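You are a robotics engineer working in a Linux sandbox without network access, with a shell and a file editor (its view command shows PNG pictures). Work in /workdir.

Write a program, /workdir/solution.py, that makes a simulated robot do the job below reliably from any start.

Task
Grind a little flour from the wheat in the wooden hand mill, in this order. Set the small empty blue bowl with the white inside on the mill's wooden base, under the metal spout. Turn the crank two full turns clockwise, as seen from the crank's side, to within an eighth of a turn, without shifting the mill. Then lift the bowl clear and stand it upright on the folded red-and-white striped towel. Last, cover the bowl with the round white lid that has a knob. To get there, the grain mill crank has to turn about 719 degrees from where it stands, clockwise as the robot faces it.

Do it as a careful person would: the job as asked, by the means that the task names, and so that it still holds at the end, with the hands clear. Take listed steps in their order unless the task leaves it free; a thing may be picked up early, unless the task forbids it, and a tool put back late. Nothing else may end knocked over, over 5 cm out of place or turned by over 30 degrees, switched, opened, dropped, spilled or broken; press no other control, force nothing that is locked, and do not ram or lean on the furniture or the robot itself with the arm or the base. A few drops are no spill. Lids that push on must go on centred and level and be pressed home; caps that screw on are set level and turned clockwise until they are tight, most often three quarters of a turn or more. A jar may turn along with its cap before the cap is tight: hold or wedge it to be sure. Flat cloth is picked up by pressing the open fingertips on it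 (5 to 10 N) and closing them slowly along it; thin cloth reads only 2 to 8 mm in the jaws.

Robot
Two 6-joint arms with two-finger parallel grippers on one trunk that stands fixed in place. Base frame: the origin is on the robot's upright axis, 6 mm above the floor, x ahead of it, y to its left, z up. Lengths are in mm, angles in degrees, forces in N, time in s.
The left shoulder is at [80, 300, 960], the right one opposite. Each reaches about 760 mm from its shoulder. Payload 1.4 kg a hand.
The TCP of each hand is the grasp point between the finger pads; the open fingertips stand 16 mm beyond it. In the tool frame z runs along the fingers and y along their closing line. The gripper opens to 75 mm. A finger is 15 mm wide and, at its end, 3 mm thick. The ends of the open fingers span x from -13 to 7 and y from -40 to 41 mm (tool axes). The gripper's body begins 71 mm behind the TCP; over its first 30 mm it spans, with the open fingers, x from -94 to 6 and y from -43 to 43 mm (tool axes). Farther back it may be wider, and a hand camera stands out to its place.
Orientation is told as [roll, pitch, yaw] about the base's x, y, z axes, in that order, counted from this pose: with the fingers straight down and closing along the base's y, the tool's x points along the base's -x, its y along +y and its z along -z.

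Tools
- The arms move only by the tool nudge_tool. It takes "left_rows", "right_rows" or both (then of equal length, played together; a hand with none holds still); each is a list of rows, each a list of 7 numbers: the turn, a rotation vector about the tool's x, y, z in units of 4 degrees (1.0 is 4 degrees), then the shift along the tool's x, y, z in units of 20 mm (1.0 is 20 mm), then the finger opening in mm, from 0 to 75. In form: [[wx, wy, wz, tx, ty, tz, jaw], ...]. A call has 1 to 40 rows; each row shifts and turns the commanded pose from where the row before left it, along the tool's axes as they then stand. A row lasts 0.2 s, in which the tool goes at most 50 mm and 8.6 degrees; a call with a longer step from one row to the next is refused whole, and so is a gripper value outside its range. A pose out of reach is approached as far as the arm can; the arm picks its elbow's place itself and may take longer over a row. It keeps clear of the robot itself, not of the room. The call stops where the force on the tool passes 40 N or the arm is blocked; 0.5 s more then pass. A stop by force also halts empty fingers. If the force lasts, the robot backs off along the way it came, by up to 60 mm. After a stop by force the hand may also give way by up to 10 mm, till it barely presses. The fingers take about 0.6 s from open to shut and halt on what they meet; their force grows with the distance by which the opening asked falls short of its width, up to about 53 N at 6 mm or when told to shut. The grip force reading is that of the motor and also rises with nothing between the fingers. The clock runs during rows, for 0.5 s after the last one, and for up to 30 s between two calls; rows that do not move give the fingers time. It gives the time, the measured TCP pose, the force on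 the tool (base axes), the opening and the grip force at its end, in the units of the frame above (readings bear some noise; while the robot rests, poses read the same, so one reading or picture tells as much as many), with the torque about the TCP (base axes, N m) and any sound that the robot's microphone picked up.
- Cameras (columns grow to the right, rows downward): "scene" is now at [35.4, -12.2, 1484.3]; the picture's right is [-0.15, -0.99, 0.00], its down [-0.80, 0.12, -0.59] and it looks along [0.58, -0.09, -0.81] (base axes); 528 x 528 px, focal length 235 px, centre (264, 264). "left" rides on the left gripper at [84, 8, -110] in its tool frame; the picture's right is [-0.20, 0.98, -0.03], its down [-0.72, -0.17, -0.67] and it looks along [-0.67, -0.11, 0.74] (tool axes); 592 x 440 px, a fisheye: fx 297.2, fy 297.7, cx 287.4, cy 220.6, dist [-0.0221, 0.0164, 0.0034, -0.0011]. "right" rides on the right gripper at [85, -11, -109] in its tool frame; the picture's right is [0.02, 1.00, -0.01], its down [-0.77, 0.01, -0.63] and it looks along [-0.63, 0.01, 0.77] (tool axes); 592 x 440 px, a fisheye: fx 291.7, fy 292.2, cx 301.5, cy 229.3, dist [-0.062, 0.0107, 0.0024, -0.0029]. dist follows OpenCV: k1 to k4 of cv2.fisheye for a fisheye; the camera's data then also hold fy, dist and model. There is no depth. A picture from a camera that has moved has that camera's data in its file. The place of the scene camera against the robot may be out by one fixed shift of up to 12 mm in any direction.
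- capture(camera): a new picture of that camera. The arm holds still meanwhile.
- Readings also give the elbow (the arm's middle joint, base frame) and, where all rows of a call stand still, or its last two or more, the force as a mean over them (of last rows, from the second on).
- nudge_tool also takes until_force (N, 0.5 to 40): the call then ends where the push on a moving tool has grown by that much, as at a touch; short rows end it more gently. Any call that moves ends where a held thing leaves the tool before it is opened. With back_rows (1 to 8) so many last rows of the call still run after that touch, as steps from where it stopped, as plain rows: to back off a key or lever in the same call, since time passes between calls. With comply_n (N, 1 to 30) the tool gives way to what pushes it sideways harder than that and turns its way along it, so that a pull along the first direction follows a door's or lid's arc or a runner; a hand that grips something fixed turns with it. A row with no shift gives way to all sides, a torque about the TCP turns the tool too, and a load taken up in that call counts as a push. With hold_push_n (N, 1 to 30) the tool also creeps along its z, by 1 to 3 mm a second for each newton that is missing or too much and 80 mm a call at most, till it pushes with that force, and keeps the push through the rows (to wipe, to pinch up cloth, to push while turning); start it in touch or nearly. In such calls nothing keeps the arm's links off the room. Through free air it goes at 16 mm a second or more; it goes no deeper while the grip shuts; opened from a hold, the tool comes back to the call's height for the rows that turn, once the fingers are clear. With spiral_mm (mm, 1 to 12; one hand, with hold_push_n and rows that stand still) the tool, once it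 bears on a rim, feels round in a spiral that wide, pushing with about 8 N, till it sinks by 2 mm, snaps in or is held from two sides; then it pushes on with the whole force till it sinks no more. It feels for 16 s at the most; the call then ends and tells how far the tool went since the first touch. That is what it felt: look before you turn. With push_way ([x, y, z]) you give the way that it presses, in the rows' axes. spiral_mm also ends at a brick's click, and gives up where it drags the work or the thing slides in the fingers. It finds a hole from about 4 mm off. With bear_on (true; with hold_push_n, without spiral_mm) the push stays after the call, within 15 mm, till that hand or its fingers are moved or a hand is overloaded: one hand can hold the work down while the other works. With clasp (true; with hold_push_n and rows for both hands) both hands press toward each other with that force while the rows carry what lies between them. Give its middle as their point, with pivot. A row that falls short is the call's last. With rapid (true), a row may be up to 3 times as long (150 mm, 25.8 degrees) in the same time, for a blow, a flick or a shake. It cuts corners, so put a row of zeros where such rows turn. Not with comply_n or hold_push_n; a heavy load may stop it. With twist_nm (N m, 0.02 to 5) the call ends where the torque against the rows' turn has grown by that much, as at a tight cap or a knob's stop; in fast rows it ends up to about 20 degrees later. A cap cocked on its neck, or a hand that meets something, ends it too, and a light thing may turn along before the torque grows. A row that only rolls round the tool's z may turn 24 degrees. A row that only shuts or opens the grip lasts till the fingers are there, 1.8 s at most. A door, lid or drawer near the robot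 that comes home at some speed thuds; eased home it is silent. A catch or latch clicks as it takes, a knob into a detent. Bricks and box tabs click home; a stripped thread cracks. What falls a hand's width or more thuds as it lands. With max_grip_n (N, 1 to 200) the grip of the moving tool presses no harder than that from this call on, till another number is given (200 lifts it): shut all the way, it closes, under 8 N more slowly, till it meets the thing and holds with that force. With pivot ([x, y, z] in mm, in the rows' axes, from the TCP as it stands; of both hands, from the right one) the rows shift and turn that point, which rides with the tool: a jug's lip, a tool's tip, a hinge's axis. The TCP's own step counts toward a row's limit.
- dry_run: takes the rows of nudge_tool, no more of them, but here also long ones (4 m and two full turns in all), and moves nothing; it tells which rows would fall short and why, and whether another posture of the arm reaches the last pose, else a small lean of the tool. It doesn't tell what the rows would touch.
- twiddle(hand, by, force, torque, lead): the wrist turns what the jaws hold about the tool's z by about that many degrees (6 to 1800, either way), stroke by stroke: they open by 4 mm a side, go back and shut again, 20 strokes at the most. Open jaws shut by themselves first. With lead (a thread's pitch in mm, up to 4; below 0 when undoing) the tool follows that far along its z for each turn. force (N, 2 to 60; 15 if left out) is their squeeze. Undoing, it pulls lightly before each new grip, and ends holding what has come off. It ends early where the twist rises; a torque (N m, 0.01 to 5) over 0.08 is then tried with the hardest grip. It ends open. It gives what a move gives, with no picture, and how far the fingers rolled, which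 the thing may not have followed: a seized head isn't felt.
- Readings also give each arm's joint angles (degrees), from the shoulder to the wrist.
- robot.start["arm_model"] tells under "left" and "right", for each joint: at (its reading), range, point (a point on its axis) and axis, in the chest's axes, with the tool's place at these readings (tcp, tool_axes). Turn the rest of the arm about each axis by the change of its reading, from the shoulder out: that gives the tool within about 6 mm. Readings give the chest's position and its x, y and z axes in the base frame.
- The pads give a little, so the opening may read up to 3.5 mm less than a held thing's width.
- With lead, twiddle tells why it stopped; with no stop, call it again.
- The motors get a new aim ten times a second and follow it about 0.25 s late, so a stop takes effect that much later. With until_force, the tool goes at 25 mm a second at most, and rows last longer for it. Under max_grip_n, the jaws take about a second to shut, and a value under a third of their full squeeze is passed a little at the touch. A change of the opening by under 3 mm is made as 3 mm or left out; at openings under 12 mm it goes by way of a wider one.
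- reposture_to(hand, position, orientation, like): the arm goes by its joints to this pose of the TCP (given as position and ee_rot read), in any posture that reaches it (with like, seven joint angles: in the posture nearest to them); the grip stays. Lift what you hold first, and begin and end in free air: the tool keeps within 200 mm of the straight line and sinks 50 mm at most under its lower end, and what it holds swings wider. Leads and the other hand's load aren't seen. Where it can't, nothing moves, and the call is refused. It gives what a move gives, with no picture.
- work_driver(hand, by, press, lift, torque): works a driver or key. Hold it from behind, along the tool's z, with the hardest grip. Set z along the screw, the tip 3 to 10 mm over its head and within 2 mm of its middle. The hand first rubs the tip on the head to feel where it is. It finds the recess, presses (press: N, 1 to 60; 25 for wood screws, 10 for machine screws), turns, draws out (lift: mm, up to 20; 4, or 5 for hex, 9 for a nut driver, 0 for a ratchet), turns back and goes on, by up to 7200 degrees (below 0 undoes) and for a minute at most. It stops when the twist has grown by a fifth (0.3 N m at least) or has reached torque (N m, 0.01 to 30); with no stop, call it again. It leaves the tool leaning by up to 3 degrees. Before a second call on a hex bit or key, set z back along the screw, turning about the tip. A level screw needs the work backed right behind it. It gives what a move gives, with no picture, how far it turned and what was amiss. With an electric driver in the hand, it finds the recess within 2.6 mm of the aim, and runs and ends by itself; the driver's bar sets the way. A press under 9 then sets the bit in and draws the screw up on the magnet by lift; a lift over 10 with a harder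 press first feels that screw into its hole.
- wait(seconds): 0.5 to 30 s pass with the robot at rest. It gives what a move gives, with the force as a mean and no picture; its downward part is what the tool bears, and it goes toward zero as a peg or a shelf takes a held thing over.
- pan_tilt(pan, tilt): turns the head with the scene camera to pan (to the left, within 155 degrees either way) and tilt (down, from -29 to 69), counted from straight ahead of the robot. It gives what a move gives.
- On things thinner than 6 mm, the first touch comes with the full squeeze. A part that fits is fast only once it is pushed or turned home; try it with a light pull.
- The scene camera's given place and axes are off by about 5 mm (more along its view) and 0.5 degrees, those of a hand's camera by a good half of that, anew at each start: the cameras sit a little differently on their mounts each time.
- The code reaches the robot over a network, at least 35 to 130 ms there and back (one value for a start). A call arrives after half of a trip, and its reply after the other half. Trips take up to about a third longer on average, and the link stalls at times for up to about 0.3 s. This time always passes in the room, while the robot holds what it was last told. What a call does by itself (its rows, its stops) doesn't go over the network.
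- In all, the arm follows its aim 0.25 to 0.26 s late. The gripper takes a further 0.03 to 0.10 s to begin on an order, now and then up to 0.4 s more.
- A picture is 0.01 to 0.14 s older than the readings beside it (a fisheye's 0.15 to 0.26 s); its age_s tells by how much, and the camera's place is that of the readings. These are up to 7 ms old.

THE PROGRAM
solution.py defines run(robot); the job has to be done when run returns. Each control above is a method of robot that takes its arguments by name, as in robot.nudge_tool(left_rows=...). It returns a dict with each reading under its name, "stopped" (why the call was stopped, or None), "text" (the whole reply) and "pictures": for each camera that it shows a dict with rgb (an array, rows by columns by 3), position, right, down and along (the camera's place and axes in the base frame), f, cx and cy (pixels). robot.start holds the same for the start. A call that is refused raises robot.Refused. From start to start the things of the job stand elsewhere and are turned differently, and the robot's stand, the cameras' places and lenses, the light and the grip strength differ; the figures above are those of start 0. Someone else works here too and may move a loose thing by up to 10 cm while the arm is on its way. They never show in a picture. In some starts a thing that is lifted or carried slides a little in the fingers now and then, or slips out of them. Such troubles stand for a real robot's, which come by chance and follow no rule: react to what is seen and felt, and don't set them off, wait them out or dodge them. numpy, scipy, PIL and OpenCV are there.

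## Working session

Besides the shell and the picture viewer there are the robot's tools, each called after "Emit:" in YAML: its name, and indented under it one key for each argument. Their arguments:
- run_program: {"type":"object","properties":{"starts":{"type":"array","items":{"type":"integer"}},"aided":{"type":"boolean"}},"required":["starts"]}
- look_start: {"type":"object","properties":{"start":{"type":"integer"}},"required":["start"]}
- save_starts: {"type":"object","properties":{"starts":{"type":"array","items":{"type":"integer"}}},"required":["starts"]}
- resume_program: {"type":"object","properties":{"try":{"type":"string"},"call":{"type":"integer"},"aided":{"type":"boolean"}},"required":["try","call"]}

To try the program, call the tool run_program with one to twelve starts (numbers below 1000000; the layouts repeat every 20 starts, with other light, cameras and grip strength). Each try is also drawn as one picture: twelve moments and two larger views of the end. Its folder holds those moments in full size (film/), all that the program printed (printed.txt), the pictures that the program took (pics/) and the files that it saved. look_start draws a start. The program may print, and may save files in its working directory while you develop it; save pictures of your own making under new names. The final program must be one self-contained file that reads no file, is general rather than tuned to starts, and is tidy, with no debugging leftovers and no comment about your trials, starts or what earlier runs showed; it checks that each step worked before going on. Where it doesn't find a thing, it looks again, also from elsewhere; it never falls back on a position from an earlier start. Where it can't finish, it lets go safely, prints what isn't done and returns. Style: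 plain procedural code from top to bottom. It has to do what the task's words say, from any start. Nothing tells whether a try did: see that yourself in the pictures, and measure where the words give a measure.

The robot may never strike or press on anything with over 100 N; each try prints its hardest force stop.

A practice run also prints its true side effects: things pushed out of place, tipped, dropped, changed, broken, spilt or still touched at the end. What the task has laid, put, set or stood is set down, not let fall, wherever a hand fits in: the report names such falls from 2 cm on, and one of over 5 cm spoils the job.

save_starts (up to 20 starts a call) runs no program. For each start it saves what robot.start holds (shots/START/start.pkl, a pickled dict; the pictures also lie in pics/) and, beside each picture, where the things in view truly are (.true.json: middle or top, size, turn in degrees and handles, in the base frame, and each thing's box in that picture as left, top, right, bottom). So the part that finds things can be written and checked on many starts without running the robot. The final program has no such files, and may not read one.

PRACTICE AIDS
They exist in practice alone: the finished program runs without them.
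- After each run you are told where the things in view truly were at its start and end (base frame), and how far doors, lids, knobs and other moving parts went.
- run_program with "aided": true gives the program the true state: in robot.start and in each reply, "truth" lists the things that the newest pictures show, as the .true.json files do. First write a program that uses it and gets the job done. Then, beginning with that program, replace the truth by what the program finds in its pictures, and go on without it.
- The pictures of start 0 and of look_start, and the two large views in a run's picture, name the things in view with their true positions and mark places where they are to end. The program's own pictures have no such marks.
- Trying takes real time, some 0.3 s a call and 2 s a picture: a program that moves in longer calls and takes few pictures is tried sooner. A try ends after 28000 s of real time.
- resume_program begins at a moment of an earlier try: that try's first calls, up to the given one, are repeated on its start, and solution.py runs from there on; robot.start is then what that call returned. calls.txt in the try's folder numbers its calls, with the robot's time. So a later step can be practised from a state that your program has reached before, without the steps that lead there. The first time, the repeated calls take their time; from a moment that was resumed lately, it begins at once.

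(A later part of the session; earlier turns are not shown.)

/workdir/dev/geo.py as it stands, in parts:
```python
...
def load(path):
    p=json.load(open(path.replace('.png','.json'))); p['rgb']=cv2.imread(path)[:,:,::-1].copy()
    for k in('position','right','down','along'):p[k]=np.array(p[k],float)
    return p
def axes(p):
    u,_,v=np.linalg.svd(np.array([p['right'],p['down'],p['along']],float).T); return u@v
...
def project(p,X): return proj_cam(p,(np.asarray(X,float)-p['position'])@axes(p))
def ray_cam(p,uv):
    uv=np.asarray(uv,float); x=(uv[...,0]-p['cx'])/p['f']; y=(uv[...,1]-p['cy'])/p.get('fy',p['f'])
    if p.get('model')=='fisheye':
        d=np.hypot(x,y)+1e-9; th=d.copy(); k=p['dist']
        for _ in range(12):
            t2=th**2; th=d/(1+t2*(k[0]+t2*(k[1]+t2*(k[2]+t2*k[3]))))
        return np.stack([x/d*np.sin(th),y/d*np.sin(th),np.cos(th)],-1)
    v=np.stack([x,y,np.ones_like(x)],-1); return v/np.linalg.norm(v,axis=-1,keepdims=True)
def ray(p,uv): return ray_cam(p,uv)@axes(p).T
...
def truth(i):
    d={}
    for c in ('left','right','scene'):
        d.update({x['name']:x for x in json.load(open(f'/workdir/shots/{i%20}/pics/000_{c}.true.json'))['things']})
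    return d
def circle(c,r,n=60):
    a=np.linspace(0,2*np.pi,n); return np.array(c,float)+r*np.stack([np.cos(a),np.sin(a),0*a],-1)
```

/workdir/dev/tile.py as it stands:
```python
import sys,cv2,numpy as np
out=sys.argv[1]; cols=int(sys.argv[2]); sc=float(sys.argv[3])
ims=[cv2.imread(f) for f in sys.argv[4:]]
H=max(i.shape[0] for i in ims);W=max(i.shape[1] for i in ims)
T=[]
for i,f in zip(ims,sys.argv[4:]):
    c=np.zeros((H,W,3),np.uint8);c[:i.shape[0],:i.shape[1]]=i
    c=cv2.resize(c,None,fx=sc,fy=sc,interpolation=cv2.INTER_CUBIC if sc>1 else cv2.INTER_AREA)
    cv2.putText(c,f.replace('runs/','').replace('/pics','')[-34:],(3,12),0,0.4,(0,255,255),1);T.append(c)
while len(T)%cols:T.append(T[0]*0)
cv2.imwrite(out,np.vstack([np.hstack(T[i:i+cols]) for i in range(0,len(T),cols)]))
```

View /workdir/dev/t.png

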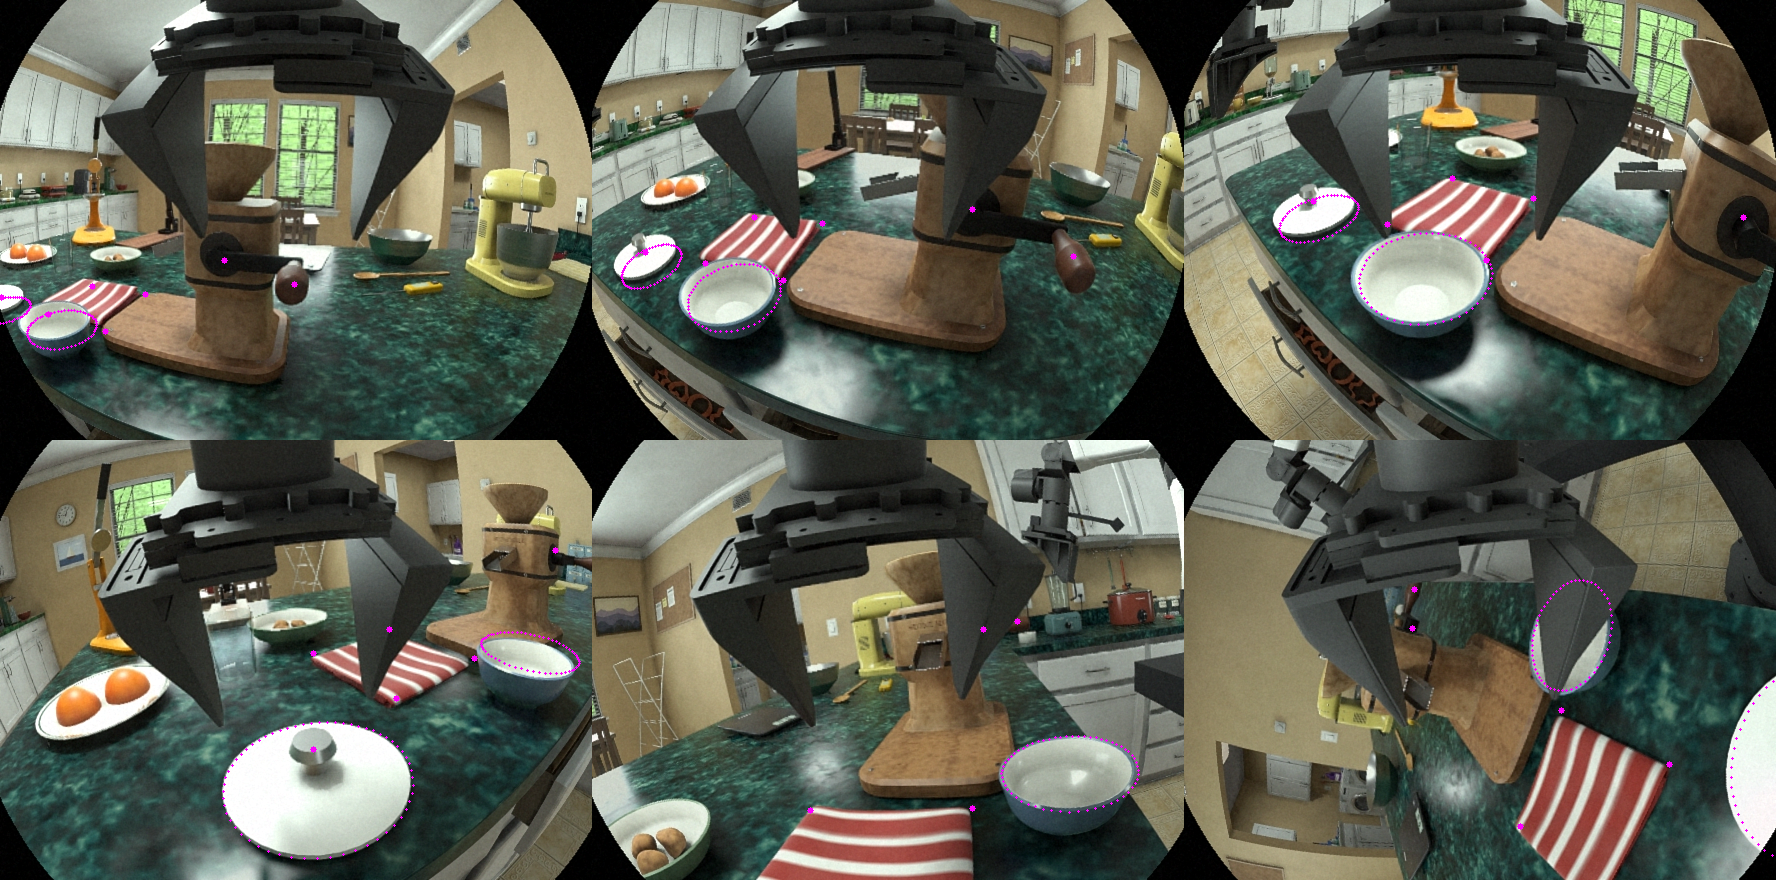

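```bash
cd /workdir; cat > dev/kin.py <<'E'
import numpy as np
from scipy.spatial.transform import Rotation as Rot
DOWN = np.diag([-1.0, 1.0, -1.0])
UP = np.array([0.0, 0.0, 1.0])
BASE = {"left": np.array([60.0, 300.0, 960.0]), "right": np.array([60.0, -300.0, 960.0])}
LOW = np.array([-140, -88, 2, -88, -88, -110.0]); HIGH = np.array([140, 118, 175, 88, 88, 110.0])
def turn(axis, angle):
    return Rot.from_rotvec(np.multiply.outer(np.radians(angle), np.eye(3)["xyz".index(axis)])).as_matrix()
def pose_of(r, hand):
    return np.array(r[hand + "_position"], float), Rot.from_euler("xyz", r[hand + "_ee_rot"], degrees=True).as_matrix() @ DOWN
def tool_R(az, tilt, roll=0):
    return turn('z',az) @ turn('y',-np.asarray(tilt)) @ DOWN @ turn('z',roll)
def fk(hand, q):
    q=np.atleast_2d(q).astype(float)
    A=turn('z',q[:,0])
    def d(a): return A[:,:,0]*np.sin(np.radians(a))[:,None]+UP*np.cos(np.radians(a))[:,None]
    sh=BASE[hand]+20*A[:,:,0]; el=sh+264*d(q[:,1]); wr=el+252.2*d(q[:,1]+q[:,2]-13.76)
    ph=q[:,1:4].sum(1); w=wr+74*d(ph)
    R=A@turn('y',ph-180)@turn('x',-q[:,4])@DOWN@turn('z',q[:,5])
    return w+R@[43.9,0,166.4],R,(sh,el,wr,w)
def ik(hand,p,R):
    p=np.atleast_2d(p); R=np.broadcast_to(R,(len(p),3,3))
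    w=p-R@[43.9,0,166.4]-BASE[hand]
    q0=np.degrees(np.arctan2(w[:,1],w[:,0]))
    L=turn('z',-q0)@R
    q4=np.degrees(np.arcsin(np.clip(-L[:,1,2],-1,1)))
    ph=np.arctan2(L[:,0,2],L[:,2,2])%(2*np.pi)
    q5=np.degrees(np.arctan2(L[:,1,0],L[:,1,1]))
    u=np.hypot(w[:,0],w[:,1])-20-74*np.sin(ph); v=w[:,2]-74*np.cos(ph)
    c=(u*u+v*v-264**2-252.2**2)/(2*264*252.2)
    e=np.arccos(np.clip(c,-1,1))
    q1=np.degrees(np.arctan2(u,v)-np.arctan2(252.2*np.sin(e),264+252.2*np.cos(e)))
    q2=np.degrees(e)+13.76
    return np.stack([q0,q1,q2,np.degrees(ph)-q1-q2,q4,q5],-1)
def slack(q):
    lo=LOW.copy(); lo[2]=22
    return np.minimum(q-lo,HIGH-q).min(-1)
def rows_of(P,R,jaw):
    rv=Rot.from_matrix(R[:-1].transpose(0,2,1)@R[1:]).as_rotvec(degrees=True)/4
    sh=np.einsum('nji,nj->ni',R[:-1],np.diff(P,axis=0))/20
    return np.column_stack([rv,sh,np.full(len(rv),jaw)]).tolist()
class Arms:
    def __init__(s,robot):
        s.robot=robot; s.cmd={h:pose_of(robot.start,h) for h in BASE}; s.jaw={h:75 for h in BASE}; s.r=robot.start
    def follow(s,h,P,R,**kw):
        P=np.vstack([s.cmd[h][0],P]); R=np.concatenate([s.cmd[h][1][None],R])
        if slack(ik(h,P[1:],R[1:])).min()<0: print('LIMIT',ik(h,P,R).round())
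        rows=rows_of(P,R,s.jaw[h])
        for i in range(0,len(rows),40):
            s.r=s.robot.nudge_tool(**{h+'_rows':rows[i:i+40]},**kw)
            if s.r['stopped']: break
        s.cmd[h]=(P[-1],R[-1]); p,Rm=pose_of(s.r,h)
        if s.r['stopped'] or np.linalg.norm(p-P[-1])>15:
            print('STOP',s.r['stopped'],(p-P[-1]).round(1)); s.cmd[h]=(p,Rm)
        return s.r
    def line(s,h,p,R=None,step=25,**kw):
        p0,R0=s.cmd[h]; R=R0 if R is None else R
        rv=Rot.from_matrix(R0.T@R).as_rotvec()
        n=int(max(1,np.ceil(np.linalg.norm(p-p0)/step),np.ceil(np.degrees(np.linalg.norm(rv))/6)))
        t=np.arange(1,n+1)[:,None]/n
        return s.follow(h,p0+t*(p-p0),R0@Rot.from_rotvec(t*rv).as_matrix(),**kw)
    def joint(s,h,q):
        q0=ik(h,*s.cmd[h])[0]; q=np.array(q,float)
        n=int(max(1,np.ceil(np.abs(q-q0).sum()/8),np.ceil(np.abs(q-q0)[:3].max()/3.5)))
        P,R,_=fk(h,q0+np.arange(1,n+1)[:,None]/n*(q-q0))
        return s.follow(h,P,R)
E
cat > dev/plan0.py <<'E'
import sys; sys.path.insert(0,'dev')
from kin import *
from geo import truth
q=np.random.uniform(-50,50,(5,6))+[0,30,90,0,0,0]
print(np.abs(ik('left',*fk('left',q)[:2])-q).max(1))
print(fk('right',[27.9, 23.6, 80.3, 56.1, -0.4, -1.6])[0], fk('left',[-25.6, 62.4, 16.9, 68.5, 90-64.1, 35.8])[0])
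E
python3 dev/plan0.py
cat > dev/survey.py <<'E'
HANDPTS=np.array([[x,y,z,r] for y in(-45,0,45) for x,z,r in[(-3,10,10),(-20,-30,25),(-80,-85,22),(-10,-85,22),(-45,-85,22)]]+[[-44,0,-130,40],[-44,0,-170,45],[85,0,-112,32],[40,0,-110,15]],float)
def clearance(hand,q,T):
    P,R,(sh,el,wr,w)=fk(hand,q)
    pts=np.concatenate([P[:,None]+HANDPTS[:,:3]@R.transpose(0,2,1)]+[(a+(b-a)*t)[:,None] for a,b in((sh,el),(el,wr),(wr,w)) for t in(.33,.66,1)],1)
    r=np.r_[HANDPTS[:,3],[45]*9]
    m=T['grain mill']; z0=m['foot_top_z'][0]
    d=np.where(np.arange(len(r))==len(HANDPTS),99,pts[...,2]-z0-r)
    for n in('grain mill','prep bowl','cereal dispenser lid'):
        t=T[n]; l=(pts-t['centre'])@turn('z',t['yaw'])
        d=np.minimum(d,np.linalg.norm(np.maximum(np.abs(l)-np.array(t['size'])/2,0),axis=-1)-r)
    d=np.minimum(d,np.linalg.norm(pts-T['grain mill crank']['handles'][0],axis=-1)-30-r)
    return d.min(1)
def run(robot):
    A=Arms(robot); rng=np.random.default_rng(1)
    PARK={'left':[20,-45,125,55,0,0],'right':[-20,-45,125,55,0,0]}
    if robot.start['head pan, tilt'][0]<-25: PARK['right']=[10,-70,160,0,0,0]
    for h in BASE:
        p,R=A.cmd[h]; v=(p-BASE[h])*[1,1,0]
        A.line(h,BASE[h]+v/np.linalg.norm(v)*220+[0,0,70]); A.joint(h,PARK[h])
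    r=robot.capture(camera='scene'); T={t['name']:t for t in r['truth']}
    for h in BASE:
        home=np.array([0,-45,125,55,0,0.])
        Q=rng.uniform([-90,-40,40,-60,-50,-70],[90,70,160,85,50,70],(60000,6)); Q=Q[(Q[:,1:4].sum(1)>105)&(Q[:,1:4].sum(1)<190)]
        Q=Q[clearance(h,Q,T)>30]; P,R,_=fk(h,Q); C=P+R@[85,0,-110]; ax=R@[-.45,0,.89]
        views=[]
        for name,n,dmax in VIEWS:
            v=np.array(T[name]['centre'])-C; d=np.linalg.norm(v,axis=1)
            ok=np.flatnonzero(((v*ax).sum(1)/d>.96)&(d<dmax)&(np.linalg.norm(P[:,:2],axis=1)<np.linalg.norm(T['grain mill']['centre'][:2])))
            if not len(ok): continue
            sel=[ok[np.argmin(d[ok])]]
            for _ in range(n-1): sel.append(ok[np.argmax(np.linalg.norm(C[ok,None]-C[sel],axis=-1).min(1))])
            views+=list(set(sel))
        def free(a,b): return clearance(h,np.linspace(a,b,30),T).min()>20
        while views:
            q0=ik(h,*A.cmd[h])[0]; i=min(views,key=lambda i:np.abs(Q[i]-q0).sum()); views.remove(i); q=Q[i]
            if not free(q0,q):
                for k in range(300):
                    via=(q0+q)/2+rng.normal(0,20,6)
                    if slack(via)>3 and 60<via[1:4].sum()<200 and free(q0,via) and free(via,q): break
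                else: continue
                A.joint(h,via)
            A.joint(h,q); r=robot.wait(seconds=0.5); c=robot.capture(camera=h)
            print(h,r[h+'_position'],r[h+'_ee_rot'],file=open('poses.txt','a'))
        q0=ik(h,*A.cmd[h])[0]; q=np.array(PARK[h])
        if not free(q0,q):
            for k in range(1000):
                via=(q0+q)/2+rng.normal(0,20,6)
                if slack(via)>3 and 60<via[1:4].sum()<200 and free(q0,via) and free(via,q): A.joint(h,via); break
        A.joint(h,q)
    if HANDS:
        A.joint('right',ik('right',np.array([300,-130,1080.]),tool_R(60,55))[0])
        for jaw,az,tilt,roll in[(75,-35,30,0),(0,-35,30,0),(75,-35,20,80),(10,-35,20,-90)]:
            A.jaw['left']=jaw
            A.joint('left',ik('left',np.array([370,30,980.]),tool_R(az,tilt,roll))[0]); r=robot.wait(seconds=0.5); robot.capture(camera='right')
            print('left',r['left_position'],r['left_ee_rot'])
E
(cat dev/kin.py; echo "VIEWS=[('grain mill',12,340),('grain mill crank',6,220),('prep bowl',6,220),('cereal dispenser lid',6,220)];HANDS=1"; cat dev/survey.py) > solution.py
```

```text
[1.42108547e-14 7.10542736e-15 3.55271368e-14 1.42108547e-14
 5.68434189e-14]
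[[ 430.22008383 -104.051028    960.38835326]] [[560.34715999   5.29298353 968.98852329]]
```

Emit:
run_program:
  starts: [0]
  aided: true

```text
start 0: the program ran to its end; ended at 207 s after 116 calls; force stops 0; side effects: none; picture: runs/003_start0/film.png
truly, at the start (base frame, mm): prep bowl middle [455.0, -54.0, 859.0], turned 75.0 degrees; grain mill's tray top [567.0, -159.0, 858.0], turned 177.0 degrees; grain mill crank middle [464.0, -310.0, 972.0], turned to 0.7 degrees (shut 0.0, open 360.0); folded tea towel middle [604.0, 2.0, 842.0]; cereal dispenser lid middle [484.0, 170.0, 855.0], turned 4.0 degrees; rolling pin middle [420.0, -289.0, 682.0], turned -92.0 degrees; grain mill middle [564.0, -214.0, 956.0], turned 177.0 degrees; baking tool drawer middle [587.0, 210.0, 677.0], slid to 0.0 (shut 0.0, open 373.0); orange half middle [703.0, 382.0, 857.0], turned 108.0 degrees; side plate middle [715.0, 347.0, 845.0], turned 108.0 degrees; rolling pin drawer middle [524.0, -433.0, 676.0], slid to 39.4 (shut 0.0, open 373.0); orange half middle [726.0, 313.0, 857.0], turned 108.0 degrees; juice glass middle [700.0, 166.0, 874.0], turned 136.0 degrees; cutting board middle [557.0, -240.0, 665.0], turned -93.0 degrees; walnut middle [769.0, 70.0, 853.0], turned -133.0 degrees
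truly, at the end (base frame, mm): prep bowl middle [455.0, -54.0, 859.0], turned 75.0 degrees; grain mill's tray top [567.0, -159.0, 858.0], turned 177.0 degrees; grain mill crank middle [464.0, -310.0, 972.0], turned to 0.7 degrees (shut 0.0, open 360.0); folded tea towel middle [604.0, 2.0, 842.0]; cereal dispenser lid middle [484.0, 170.0, 855.0], turned 4.0 degrees; grain mill middle [564.0, -214.0, 956.0], turned 177.0 degrees; juice glass middle [700.0, 166.0, 874.0], turned 136.0 degrees; baking tool drawer middle [587.0, 210.0, 677.0], slid to 0.0 (shut 0.0, open 373.0); walnut middle [769.0, 70.0, 853.0], turned -133.0 degrees; walnut middle [778.0, 39.0, 853.0], turned -13.0 degrees; nut bowl middle [782.0, 57.0, 854.0], turned 137.0 degrees; rolling pin middle [420.0, -289.0, 682.0], turned -92.0 degrees
truly, parts that move: grain mill crank turns from 0 (shut) to 360 (open) degrees: 0.7 at the start, 0.7 to 0.7 on the way, 0.7 at the end; baking tool drawer slides from 0 (shut) to 373 (open) mm: 0 at the start, 0 to 0 on the way, 0 at the end; rolling pin drawer slides from 0 (shut) to 373 (open) mm: 39.4 at the start, 39.4 to 39.4 on the way, 39.4 at the end
left [368.0, 33.1, 981.7] [0.1, -29.8, -35.2]
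left [369.0, 32.2, 981.8] [0.1, -29.9, -35.2]
left [369.5, 32.2, 982.2] [19.9, -3.8, -115.4]
left [370.1, 30.0, 978.3] [-19.7, -0.5, 54.6]
```

```bash
cd /workdir; ls runs/003_start0/pics/*.png | wc -l; sed -i 's/^ims=.*/ims=[cv2.imread(f) if ("scene" in f or "film" in f or "\/pics\/" not in f) else cv2.imread(f)[::-1,::-1] for f in sys.argv[4:]]/' dev/tile.py; python3 dev/tile.py dev/t.png 8 0.38 $(ls runs/003_start0/pics/*.png | grep -v -e 000_ -e scene); python3 dev/tile.py dev/t2.png 2 1 $(ls runs/003_start0/pics/*.png | tail -4)
```

```text
39
```

View /workdir/dev/t.png

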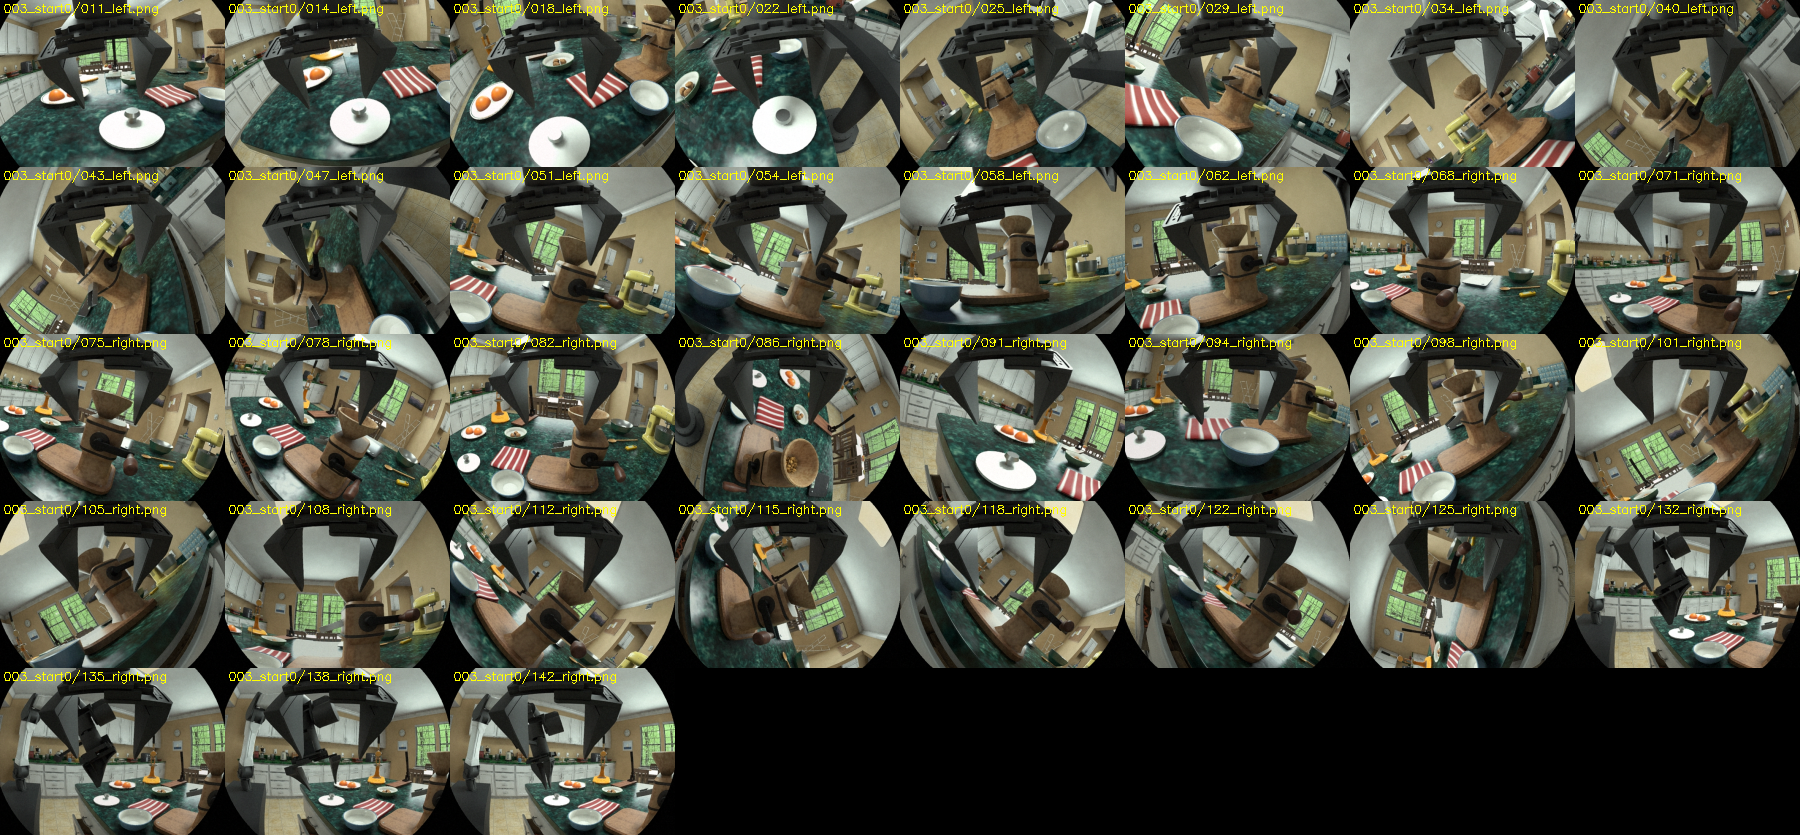

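```bash
cd /workdir; cat > dev/sfm.py <<'E'
import sys,glob,pickle; sys.path.insert(0,'dev')
from geo import *
run=sys.argv[1]
fs=[f for f in sorted(glob.glob(run+'/pics/*.png')) if '000_scene' not in f]
if len(sys.argv)>2: fs=fs[:-int(sys.argv[2])]
P=[load(f) for f in fs]; n=len(P)
sift=cv2.SIFT_create(contrastThreshold=0.012)
masks={}
for h in('left','right'):
    L=[p['rgb'].astype(float) for p,f in zip(P,fs) if h in f]
    ch=np.percentile([l.max(2)-l.min(2) for l in L],85,axis=0)
    masks[h]=cv2.erode((cv2.GaussianBlur(ch,(0,0),2)>20).astype(np.uint8),np.ones((7,7)))
K=[]
for p,f in zip(P,fs):
    m=None if 'scene' in f else masks['left' if 'left' in f else 'right']
    k,d=sift.detectAndCompute(cv2.cvtColor(p['rgb'],cv2.COLOR_RGB2GRAY),m)
    if d is None or len(k)<3: K.append((np.zeros((0,3)),None)); continue
    d=np.sqrt(d/d.sum(1,keepdims=True)); uv=np.array([a.pt for a in k])-0.25+0.5
    K.append((ray_cam(p,uv),d))
C0=np.array([p['position'] for p in P]); R0=np.array([axes(p) for p in P]); C=C0.copy();R=R0.copy()
M=[]
for i in range(n):
    for j in range(i):
        if K[i][1] is None or K[j][1] is None: continue
        S=K[i][1]@K[j][1].T; a=K[i][0]@R[i].T;b=K[j][0]@R[j].T
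        t=C[j]-C[i]; bl=np.linalg.norm(t)
        if bl<25: continue
        nn=np.cross(t/bl,a); S[np.abs(nn@b.T)>0.13]=0
        o=np.argpartition(-S,1,axis=1)[:,:2]; s=np.take_along_axis(S,o,1); d=np.sqrt(np.maximum(2-2*s,0))
        ok=(d[:,0]<0.75*d[:,1])&(S.argmax(0)[o[:,0]]==np.arange(len(S)))
        if ok.sum()>=8: M+=[(i,j,*K[i][0][u],*K[j][0][o[u,0]]) for u in np.flatnonzero(ok)]
M=np.array(M); I=M[:,0].astype(int);J=M[:,1].astype(int); A=M[:,2:5];B=M[:,5:8]
def res(xi,xj):
    a=np.einsum('nij,nj->ni',(Rot.from_rotvec(xi[:,3:]).as_matrix()@R0)[I],A); b=np.einsum('nij,nj->ni',(Rot.from_rotvec(xj[:,3:]).as_matrix()@R0)[J],B)
    t=(C0+xj[:,:3])[J]-(C0+xi[:,:3])[I]; t/=np.linalg.norm(t,axis=1,keepdims=True)
    na=np.cross(t,a);nb=np.cross(t,b)
    return 290*(na*b).sum(1)/np.sqrt((na**2).sum(1)+(nb**2).sum(1))
x=np.zeros((n,6)); sig=np.array([[8,8,8,.05,.05,.05] if 'scene' not in f else [6,6,6,.006,.006,.006] for f in fs]).ravel()
import scipy.sparse as sp
for it,c in enumerate([8]*5+[4]*5+[2]*5+[1]*8+[.5]*12):
    r=res(x,x); w=1/(1+(r/c)**2)**2/max(c,.7)**2
    rows=[];cols=[];vals=[]
    for k in range(6):
        e=np.zeros(6);e[k]=1e-2 if k<3 else 1e-5
        for idx,g in((I,res(x+e,x)),(J,res(x,x+e))): rows.append(np.arange(len(r)));cols.append(idx*6+k);vals.append((g-r)/e[k])
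    Jm=sp.csr_matrix((np.concatenate(vals),(np.concatenate(rows),np.concatenate(cols))),shape=(len(r),6*n))
    H=(Jm.T@sp.diags(w)@Jm).toarray()+np.diag(1/sig**2)
    x-=np.linalg.solve(H,Jm.T@(w*r)+x.ravel()/sig**2).reshape(n,6)
inl=np.abs(r)<1; print(len(r),inl.sum(),np.median(np.abs(r[inl])))
R=Rot.from_rotvec(x[:,3:]).as_matrix()@R0; C=C0+x[:,:3]
a=np.einsum('nij,nj->ni',R[I],A);b=np.einsum('nij,nj->ni',R[J],B);t=C[J]-C[I];ab=(a*b).sum(1)
la=((t*a).sum(1)-ab*(t*b).sum(1))/(1-ab**2); X=(C[I]+a*la[:,None])[inl&(la>0)&(ab<0.97)]
cnt=np.bincount(I[inl],minlength=n)+np.bincount(J[inl],minlength=n)
pickle.dump(dict(fs=fs,C=C,R=R,C0=C0,R0=R0,X=X,cnt=cnt),open(run+'/sfm.pkl','wb'))
z0=truth(int(run.split('start')[1]))['prep bowl']['foot_top_z'][0]
Y=X[(np.abs(X[:,2]-z0)<30)&(np.linalg.norm(X[:,:2],axis=1)<1000)]; mu=Y.mean(0); D=np.c_[Y[:,:2]-mu[:2],np.ones(len(Y))]; w=np.ones(len(Y))
for c in(10,5,3,2,2,1,1,1,1): k=np.linalg.lstsq(D*w[:,None],Y[:,2]*w,rcond=None)[0]; e=D@k-Y[:,2]; w=1/(1+(e/c)**2)
print('plane',np.degrees(k[:2]),k[2]-z0,len(Y),np.median(np.abs(e)))
Q=Rot.from_rotvec(np.cross([-k[0],-k[1],1],[0,0,1])).as_matrix(); o=np.array([*mu[:2],k[2]])
C=(C-o)@Q.T+[*mu[:2],z0]; R=Q@R; X=(X-o)@Q.T+[*mu[:2],z0]
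pickle.dump(dict(fs=fs,C=C,R=R,C0=C0,R0=R0,X=X,cnt=cnt),open(run+'/sfm.pkl','wb'))
for i,f in enumerate(fs): print(f[-13:-4],cnt[i],(C[i]-C0[i]).round(0),Rot.from_matrix(R0[i].T@R[i]).as_rotvec(degrees=True).round(1))
E
time python3 dev/sfm.py runs/003_start0 3
```

```text
24927 14593 0.21514737053020777
plane [0.3592193  0.20176886] 2.7690822629987224 2463 1.9108835295642166
/000_left 370 [-4. -0.  2.] [-0.2 -0.7 -1.5]
000_right 321 [ 4.  0. -3.] [ 0.3 -0.8 -3.2]
007_scene 370 [-2. -7. -3.] [-0.6  0.4  0.3]
/011_left 875 [-4.  1.  1.] [ 0.3 -0.5 -1.1]
/014_left 950 [-4.  1.  2.] [ 0.7 -0.6 -1.3]
/018_left 863 [-3.  2.  0.] [ 0.3 -0.6 -1.4]
/022_left 300 [ 1.  4. -2.] [-1.1 -0.3 -1.3]
/025_left 353 [ 2.  4. -3.] [-0.4 -0.3 -1.3]
/029_left 624 [-2.  2. -3.] [ 0.2 -0.4 -1.1]
/034_left 360 [ 1.  3. -5.] [-0.3 -0.4 -1.3]
/040_left 1063 [ 3.  1. -3.] [ 0.1 -1.2 -0.8]
/043_left 1117 [ 3.  1. -3.] [ 0.1 -1.3 -0.9]
/047_left 1172 [ 5. -1. -3.] [-0.4 -1.4 -0.9]
/051_left 1086 [-3. -0. -6.] [ 1.  -0.6 -0. ]
/054_left 842 [-3. -0. -5.] [ 1.  -0.7 -0.1]
/058_left 561 [-0.  2. -5.] [ 0.8 -0.7 -0.2]
/062_left 1123 [-2.  0. -4.] [ 0.9 -0.9 -0.6]
068_right 1235 [ 5.  1. -2.] [ 1.5 -0.7 -2.1]
071_right 1187 [ 4.  1. -1.] [ 1.6 -0.7 -2. ]
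075_right 1577 [ 4.  0. -1.] [ 0.5 -0.5 -2.2]
078_right 1345 [4. 1. 0.] [ 1.  -0.5 -2.3]
082_right 1145 [ 4. -0. -3.] [-0.3 -0.4 -2.4]
086_right 555 [1. 3. 2.] [ 2.2  0.3 -1.6]
091_right 607 [-1.  3.  0.] [ 0.4 -0.5 -2.4]
094_right 837 [ 1.  1. -5.] [-2.   0.8 -1.9]
098_right 1259 [ 4.  0. -4.] [-1.5  0.7 -1.7]
101_right 845 [ 5. -1. -0.] [-1.4  0.2 -1.4]
105_right 571 [ 5. -1. -1.] [-1.2  0.4 -1.4]
108_right 670 [3. 0. 1.] [-0.2 -0.3 -1.8]
112_right 1005 [1. 2. 2.] [ 0.9 -0.3 -1.6]
115_right 1205 [1. 3. 2.] [ 1.6  0.  -1.5]
118_right 505 [ 1. -0.  3.] [ 1.  -0.6 -1.9]
122_right 643 [3. 2. 1.] [ 1.6 -0.1 -1.7]
125_right 864 [ 8.  4. -5.] [-1.5  0.1 -1.6]
132_right 781 [ 3. -1. -0.] [ 1.5 -0.6 -2.2]
real	1m2.319s
user	1m43.297s
sys	0m10.765s
```

```bash
cd /workdir; cat > dev/ortho.py <<'E'
import sys,pickle; sys.path.insert(0,'dev')
from geo import *
from kin import turn
S=pickle.load(open('runs/003_start0/sfm.pkl','rb')); T=truth(0)
V={}
for f,C,R in zip(S['fs'],S['C'],S['R']):
    p=load(f); p['position']=C; p['right'],p['down'],p['along']=R.T; V[int(f.split('/')[-1][:3])]=p
s0=242/262
O=np.array([567,-159,835.]); F=turn('z',-3.3)
def ortho(p,org,ex,ey,xr,yr,k=3,grid=20,O=O):
    xs=np.arange(xr[0],xr[1],1/k);ys=np.arange(yr[1],yr[0],-1/k)
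    X=np.array(org)+xs[None,:,None]*np.array(ex)+ys[:,None,None]*np.array(ey)
    uv=(project(p,O+s0*X@F.T)-.5).astype(np.float32)
    im=cv2.remap((255*(p['rgb'][:,:,::-1]/255.)**.7).astype(np.uint8),uv[...,0],uv[...,1],cv2.INTER_CUBIC)
    for x in range(-400,400,grid):
        for y in range(-400,400,grid): cv2.circle(im,(int((x-xr[0])*k),int((yr[1]-y)*k)),1,(0,255,255),-1)
        cv2.putText(im,str(x),(int((x-xr[0])*k)-8,10),0,.35,(255,0,255),1); cv2.putText(im,str(x),(0,int((yr[1]-x)*k)+4),0,.35,(255,0,255),1)
    return im
if __name__=='__main__':
    a=[ortho(V[n],[0,0,24.5],[0,-1,0],[1,0,0],(-100,220),(-110,110),k=2) for n in(25,78,86)]
    b=[ortho(V[n],[u,0,0],[0,-1,0],[0,0,1],(-100,220),(-10,290),k=2) for n,u in((58,0),(51,-50),(108,0))]
    cv2.imwrite('dev/t.png',np.vstack([np.hstack(a),np.hstack(b)]))
    c=T['grain mill crank']
    for i in range(20):
        T=truth(i)
        try:
            c=T['grain mill crank'];m=T['grain mill'];s=m['size'][2]/262;o=np.array(T["grain mill's tray"]['top']);o[2]=m['foot_top_z'][0];Fm=turn('z',m['yaw']-180)
            if i%3==0:print(i,*[((np.array(x)-o)@Fm/s).round(1) for x in(T["grain mill's tray"]['top'],m['centre'],c['pivot'],c['handles'][0],c['centre'])],*[(np.array(T[n]['size'])/s).round(1) for n in('grain mill','prep bowl','cereal dispenser lid')])
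        except KeyError: pass
E
python3 dev/ortho.py
```

```text
0 [ 0.   0.  24.9] [-1.00e-01 -5.96e+01  1.31e+02] [ -66.4 -118.4  149.4] [-124.3 -193.   148.3] [-102.8 -169.1  148.3] [179.7 258.8 262. ] [115.8 110.4  50.9] [133.2 133.2  44.4]
3 [ 0.   0.  24.5] [  0.5 -59.7 131. ] [ -64.3 -120.6  149.1] [-121.9 -195.6  148. ] [ -99.8 -170.6  149.1] [178.9 258.8 262. ] [116.1 109.7  51.1] [133.1 133.1  43.7]
6 [ 0.   0.  24.9] [ -1.  -59.9 131.5] [ -67.2 -118.6  149.1] [-125.7 -192.9  149.1] [-103.2 -169.4  149.1] [179.2 258.9 262. ] [116.  109.8  50.7] [133.6 133.6  43.5]
9 [ 0.   0.  25.4] [ -0.5 -60.6 131. ] [ -66.1 -120.4  150. ] [-123.8 -195.8  149. ] [-101.8 -171.1  149. ] [179.6 259.9 262. ] [116.2 109.9  50.7] [134.2 134.2  44.4]
12 [ 0.   0.  24.3] [-1.000e-01 -5.970e+01  1.315e+02] [ -65.1 -119.6  149. ] [-123.4 -194.6  149. ] [-101.4 -169.9  149. ] [180.2 260.1 262. ] [115.9 110.1  50.6] [133.4 133.4  43.8]
15 [ 0.   0.  24.2] [ -0.6 -59.6 131. ] [ -66.3 -118.8  148.7] [-124.8 -193.5  148.7] [-102.8 -169.1  148.7] [179.3 259.2 262. ] [115.2 109.6  51.1] [133.8 133.8  43.7]
18 [ 0.   0.  25.1] [  0.9 -60.4 131. ] [ -65.  -119.9  148.7] [-121.7 -195.1  148.7] [-100.3 -171.   148.7] [179.3 259.2 262. ] [115.2 109.6  51.1] [133.8 133.8  43.7]
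```

View /workdir/dev/t.png

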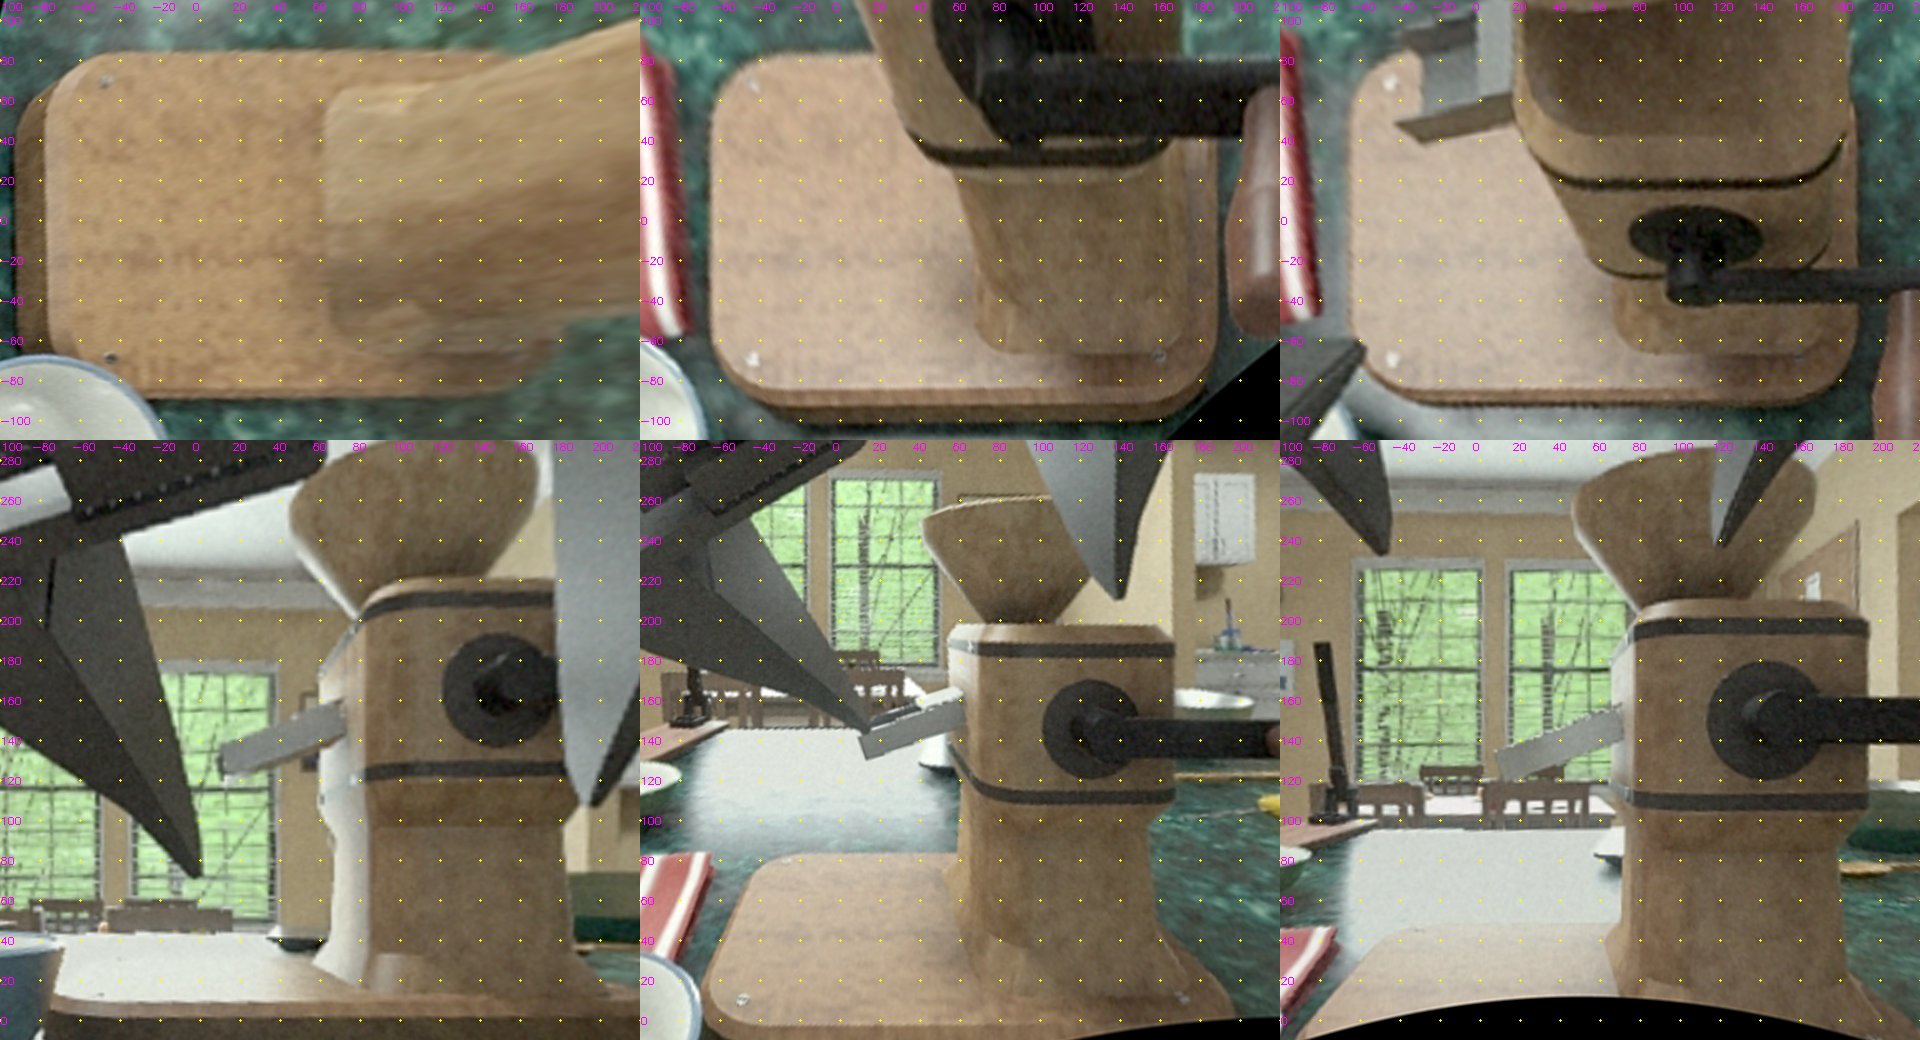

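```bash
cd /workdir; cat > dev/manh.py <<'E'
import sys,pickle,time; sys.path.insert(0,'dev')
from geo import *
from kin import turn
def planes(p,mask=None):
    g=cv2.cvtColor(p['rgb'],cv2.COLOR_RGB2GRAY)
    seg=cv2.createLineSegmentDetector().detect(g)[0][:,0].astype(float)+.5
    L=np.hypot(*(seg[:,:2]-seg[:,2:]).T); a=ray(p,seg[:,:2]);b=ray(p,seg[:,2:])
    ok=L>10
    if mask is not None:
        m=((seg[:,:2]+seg[:,2:])/2).astype(int); ok&=mask[m[:,1].clip(0,439),m[:,0].clip(0,591)]>0
    n=np.cross(a,b); n/=np.linalg.norm(n,axis=1,keepdims=True)
    mid=a+b; mid/=np.linalg.norm(mid,axis=1,keepdims=True)
    return n[ok],mid[ok],L[ok]
def level(n,mid,L,room,sig,widths=(5,4,3,2,2,1.5,1,1,.7,.5,.5,.4,.4)):
    x=np.zeros(3)
    for wd in widths:
        A=Rot.from_rotvec(-x,degrees=True).as_matrix()@room
        sn=np.sqrt(np.maximum(1-(mid@A)**2,.05))
        e=np.degrees(n@A)/sn; s=np.hypot(wd,22/L)[:,None]
        w=np.exp(-.5*(e/s)**2)/np.hypot(.5,22/L)[:,None]**2
        J=np.cross(n[:,None],A.T[None])/sn[...,None]
        H=np.einsum('nk,nki,nkj->ij',w,J,J)+np.eye(3)/sig**2
        x-=1.3*np.linalg.solve(H,np.einsum('nk,nki->i',w*e,J)+x/sig**2)
    return x,np.sqrt(np.diag(np.linalg.inv(H)))
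def room_yaw(p):
    n,mid,L=planes(p); ys=np.arange(0,90,1.)
    A=turn('z',ys)[:,:,:2]; e=np.degrees(n@A)/np.sqrt(np.maximum(1-(mid@A)**2,.05))
    y=ys[np.argmax((np.exp(-.5*(e/1.5)**2).sum(2)*L).sum(1))]
    return y,level(n,mid,L,turn('z',y),1,(1.5,1,1,.7,.5,.5,.4,.4))
if __name__=='__main__':
    for i in range(20):
        y,(x,s)=room_yaw(load(f'shots/{i}/pics/000_scene.png')); a=[t['axis'] for k,t in truth(i).items() if 'drawer' in k]
        print(i,(y-x[2]).round(1),x[:2].round(1),a and (np.degrees(np.arctan2(a[0][1],a[0][0]))%90).round(1),end=' | ')
    S=pickle.load(open('runs/003_start0/sfm.pkl','rb')); P=[load(f) for f in S['fs']]; masks={}
    for h in('left','right'):
        L=[p['rgb'].astype(float) for p,f in zip(P,S['fs']) if h in f]
        ch=np.percentile([l.max(2)-l.min(2) for l in L],85,axis=0)
        masks[h]=cv2.erode((cv2.GaussianBlur(ch,(0,0),2)>20).astype(np.uint8),np.ones((11,11)))
    y,(x,s)=room_yaw(P[2]); room=turn('z',y-x[2]); print()
    for p,f,R,R0 in zip(P,S['fs'],S['R'],S['R0']):
        if 'scene' in f: continue
        n,mid,L=planes(p,masks['left' if 'left' in f else 'right']); x,s=level(n,mid,L,room,3)
        t=Rot.from_matrix(R@R0.T).as_rotvec(degrees=True)
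        print(f[-13:-4],len(L),t.round(1),(x-t).round(1),s.round(1))
E
python3 dev/manh.py
```

```text
0 89.0 [-0.   0.3] 88.3 | 1 49.5 [-0.  -0.2] 50.3 | 2 6.2 [-0.2 -0.1] 6.3 | 3 5.7 [ 0.8 -0.3] 5.8 | 4 3.0 [-0.2 -0.1] 2.3 | 5 5.7 [-0.1 -0.2] 5.7 | 6 85.1 [-0.   0.1] 84.9 | 7 85.8 [-0.3  0.3] 85.4 | 8 4.2 [-0.2 -0.4] 4.0 | 9 41.5 [-0.2  0.5] 42.2 | 10 84.6 [-0.   0.4] 84.9 | 11 51.0 [0.  0.4] 50.3 | 12 85.7 [-0.1 -0.1] 85.4 | 13 87.3 [-0.  0.] 86.6 | 14 85.8 [-0.2  0.2] 86.0 | 15 82.8 [ 0.1 -0.5] [] | 16 50.2 [ 0.4 -0.3] 50.3 | 17 4.3 [-0.2  0.2] 4.6 | 18 88.8 [0.5 0.5] 88.9 | 19 5.1 [0.1 0.2] 5.1 | 
/000_left 447 [-1.6  0.1  0.6] [-0.1 -0.3  0.4] [0.2 0.1 0.1]
000_right 395 [-2.6  0.3  2. ] [ 0.  -0.9  0.5] [0.1 0.1 0.1]
/011_left 469 [-1.1  0.5 -0.2] [-0.3 -0.5  0.8] [0.1 0.1 0.2]
/014_left 431 [-1.4  0.6  0.3] [ 0.  -0.7  0.8] [0.1 0.1 0.1]
/018_left 408 [-1.2  0.8  0.5] [-0.3 -0.5  0.6] [0.2 0.1 0.1]
/022_left 356 [-1.   1.2  0.8] [-0.6 -0.9  0.6] [0.2 0.1 0.2]
/025_left 350 [-0.1  1.3 -0.2] [ 0.2 -0.7  0.4] [0.2 0.1 0.2]
/029_left 439 [-0.6  0.9 -0.5] [ 0.2 -0.7  0.9] [0.1 0.1 0.1]
/034_left 354 [ 0.1  1.  -1. ] [ 0.2 -0.6  0.3] [0.1 0.1 0.2]
/040_left 348 [ 0.4  1.2 -0.7] [-0.4 -0.6  0.6] [0.1 0.1 0.1]
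/043_left 406 [ 0.3  1.4 -0.6] [-0.  -0.7  0.8] [0.1 0.1 0.1]
/047_left 322 [ 0.5  1.6 -0.3] [-0.2 -0.7  0.7] [0.1 0.1 0.1]
/051_left 376 [ 0.3  0.7 -0.9] [-0.  -0.6  1.9] [0.1 0.1 0.1]
/054_left 374 [ 0.2  0.6 -1. ] [-0.1 -0.8  0.5] [0.1 0.1 0.2]
/058_left 318 [ 0.2  0.8 -0.7] [ 0.  -1.3  0.7] [0.1 0.1 0.2]
/062_left 354 [-0.1  1.1 -0.7] [-0.1 -0.6  0.9] [0.1 0.2 0.2]
068_right 496 [-2.4  0.9 -0.7] [-0.3 -0.5  1.1] [0.1 0.1 0.2]
071_right 478 [-2.5  0.3 -0.8] [-0.1 -0.8  0.7] [0.1 0.1 0.1]
075_right 457 [-2.3  0.2 -0.4] [-0.1 -0.6  1.3] [0.1 0.1 0.2]
078_right 494 [-2.5 -0.2 -0.2] [-0.1 -0.5  1.4] [0.1 0.1 0.1]
082_right 452 [-2.4 -0.4  0.4] [ 0.1 -0.6  1.5] [0.1 0.1 0.2]
086_right 417 [-2.6 -0.7 -0.2] [-0.  -0.6  0.6] [0.1 0.1 0.1]
091_right 462 [-1.9 -1.5 -0.4] [ 0.2 -0.6  0.8] [0.1 0.1 0.1]
094_right 386 [-2.1 -1.4  1.5] [ 0.  -0.5  0.6] [0.1 0.2 0.1]
098_right 396 [-2.2 -0.9  0.4] [-0.3 -0.3  0.4] [0.1 0.1 0.1]
101_right 353 [-1.6 -0.6 -0.9] [-0.2 -1.2  0.7] [0.1 0.1 0.1]
105_right 351 [-1.7 -0.4 -0.6] [-0.  -1.6  0.7] [0.1 0.1 0.1]
108_right 340 [-1.5 -0.  -1. ] [-0.1 -0.5  1.1] [0.1 0.1 0.2]
112_right 351 [-1.5  0.1 -1.2] [-0.2 -0.7  0.6] [0.1 0.1 0.2]
115_right 340 [-1.8  0.  -1.2] [-0.3 -0.7  1. ] [0.1 0.2 0.1]
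118_right 314 [-1.7 -0.3 -1.4] [ 0.2 -0.6  0.7] [0.1 0.1 0.1]
122_right 400 [-2.1 -0.1 -1. ] [ 0.2 -0.7  0.8] [0.1 0.1 0.1]
125_right 368 [-2.  -0.  -0.8] [-0.2 -0.4  0.8] [0.1 0.1 0.1]
132_right 469 [-2.3 -1.1 -0.8] [-0.  -0.4  0.5] [0.1 0.1 0.2]
```

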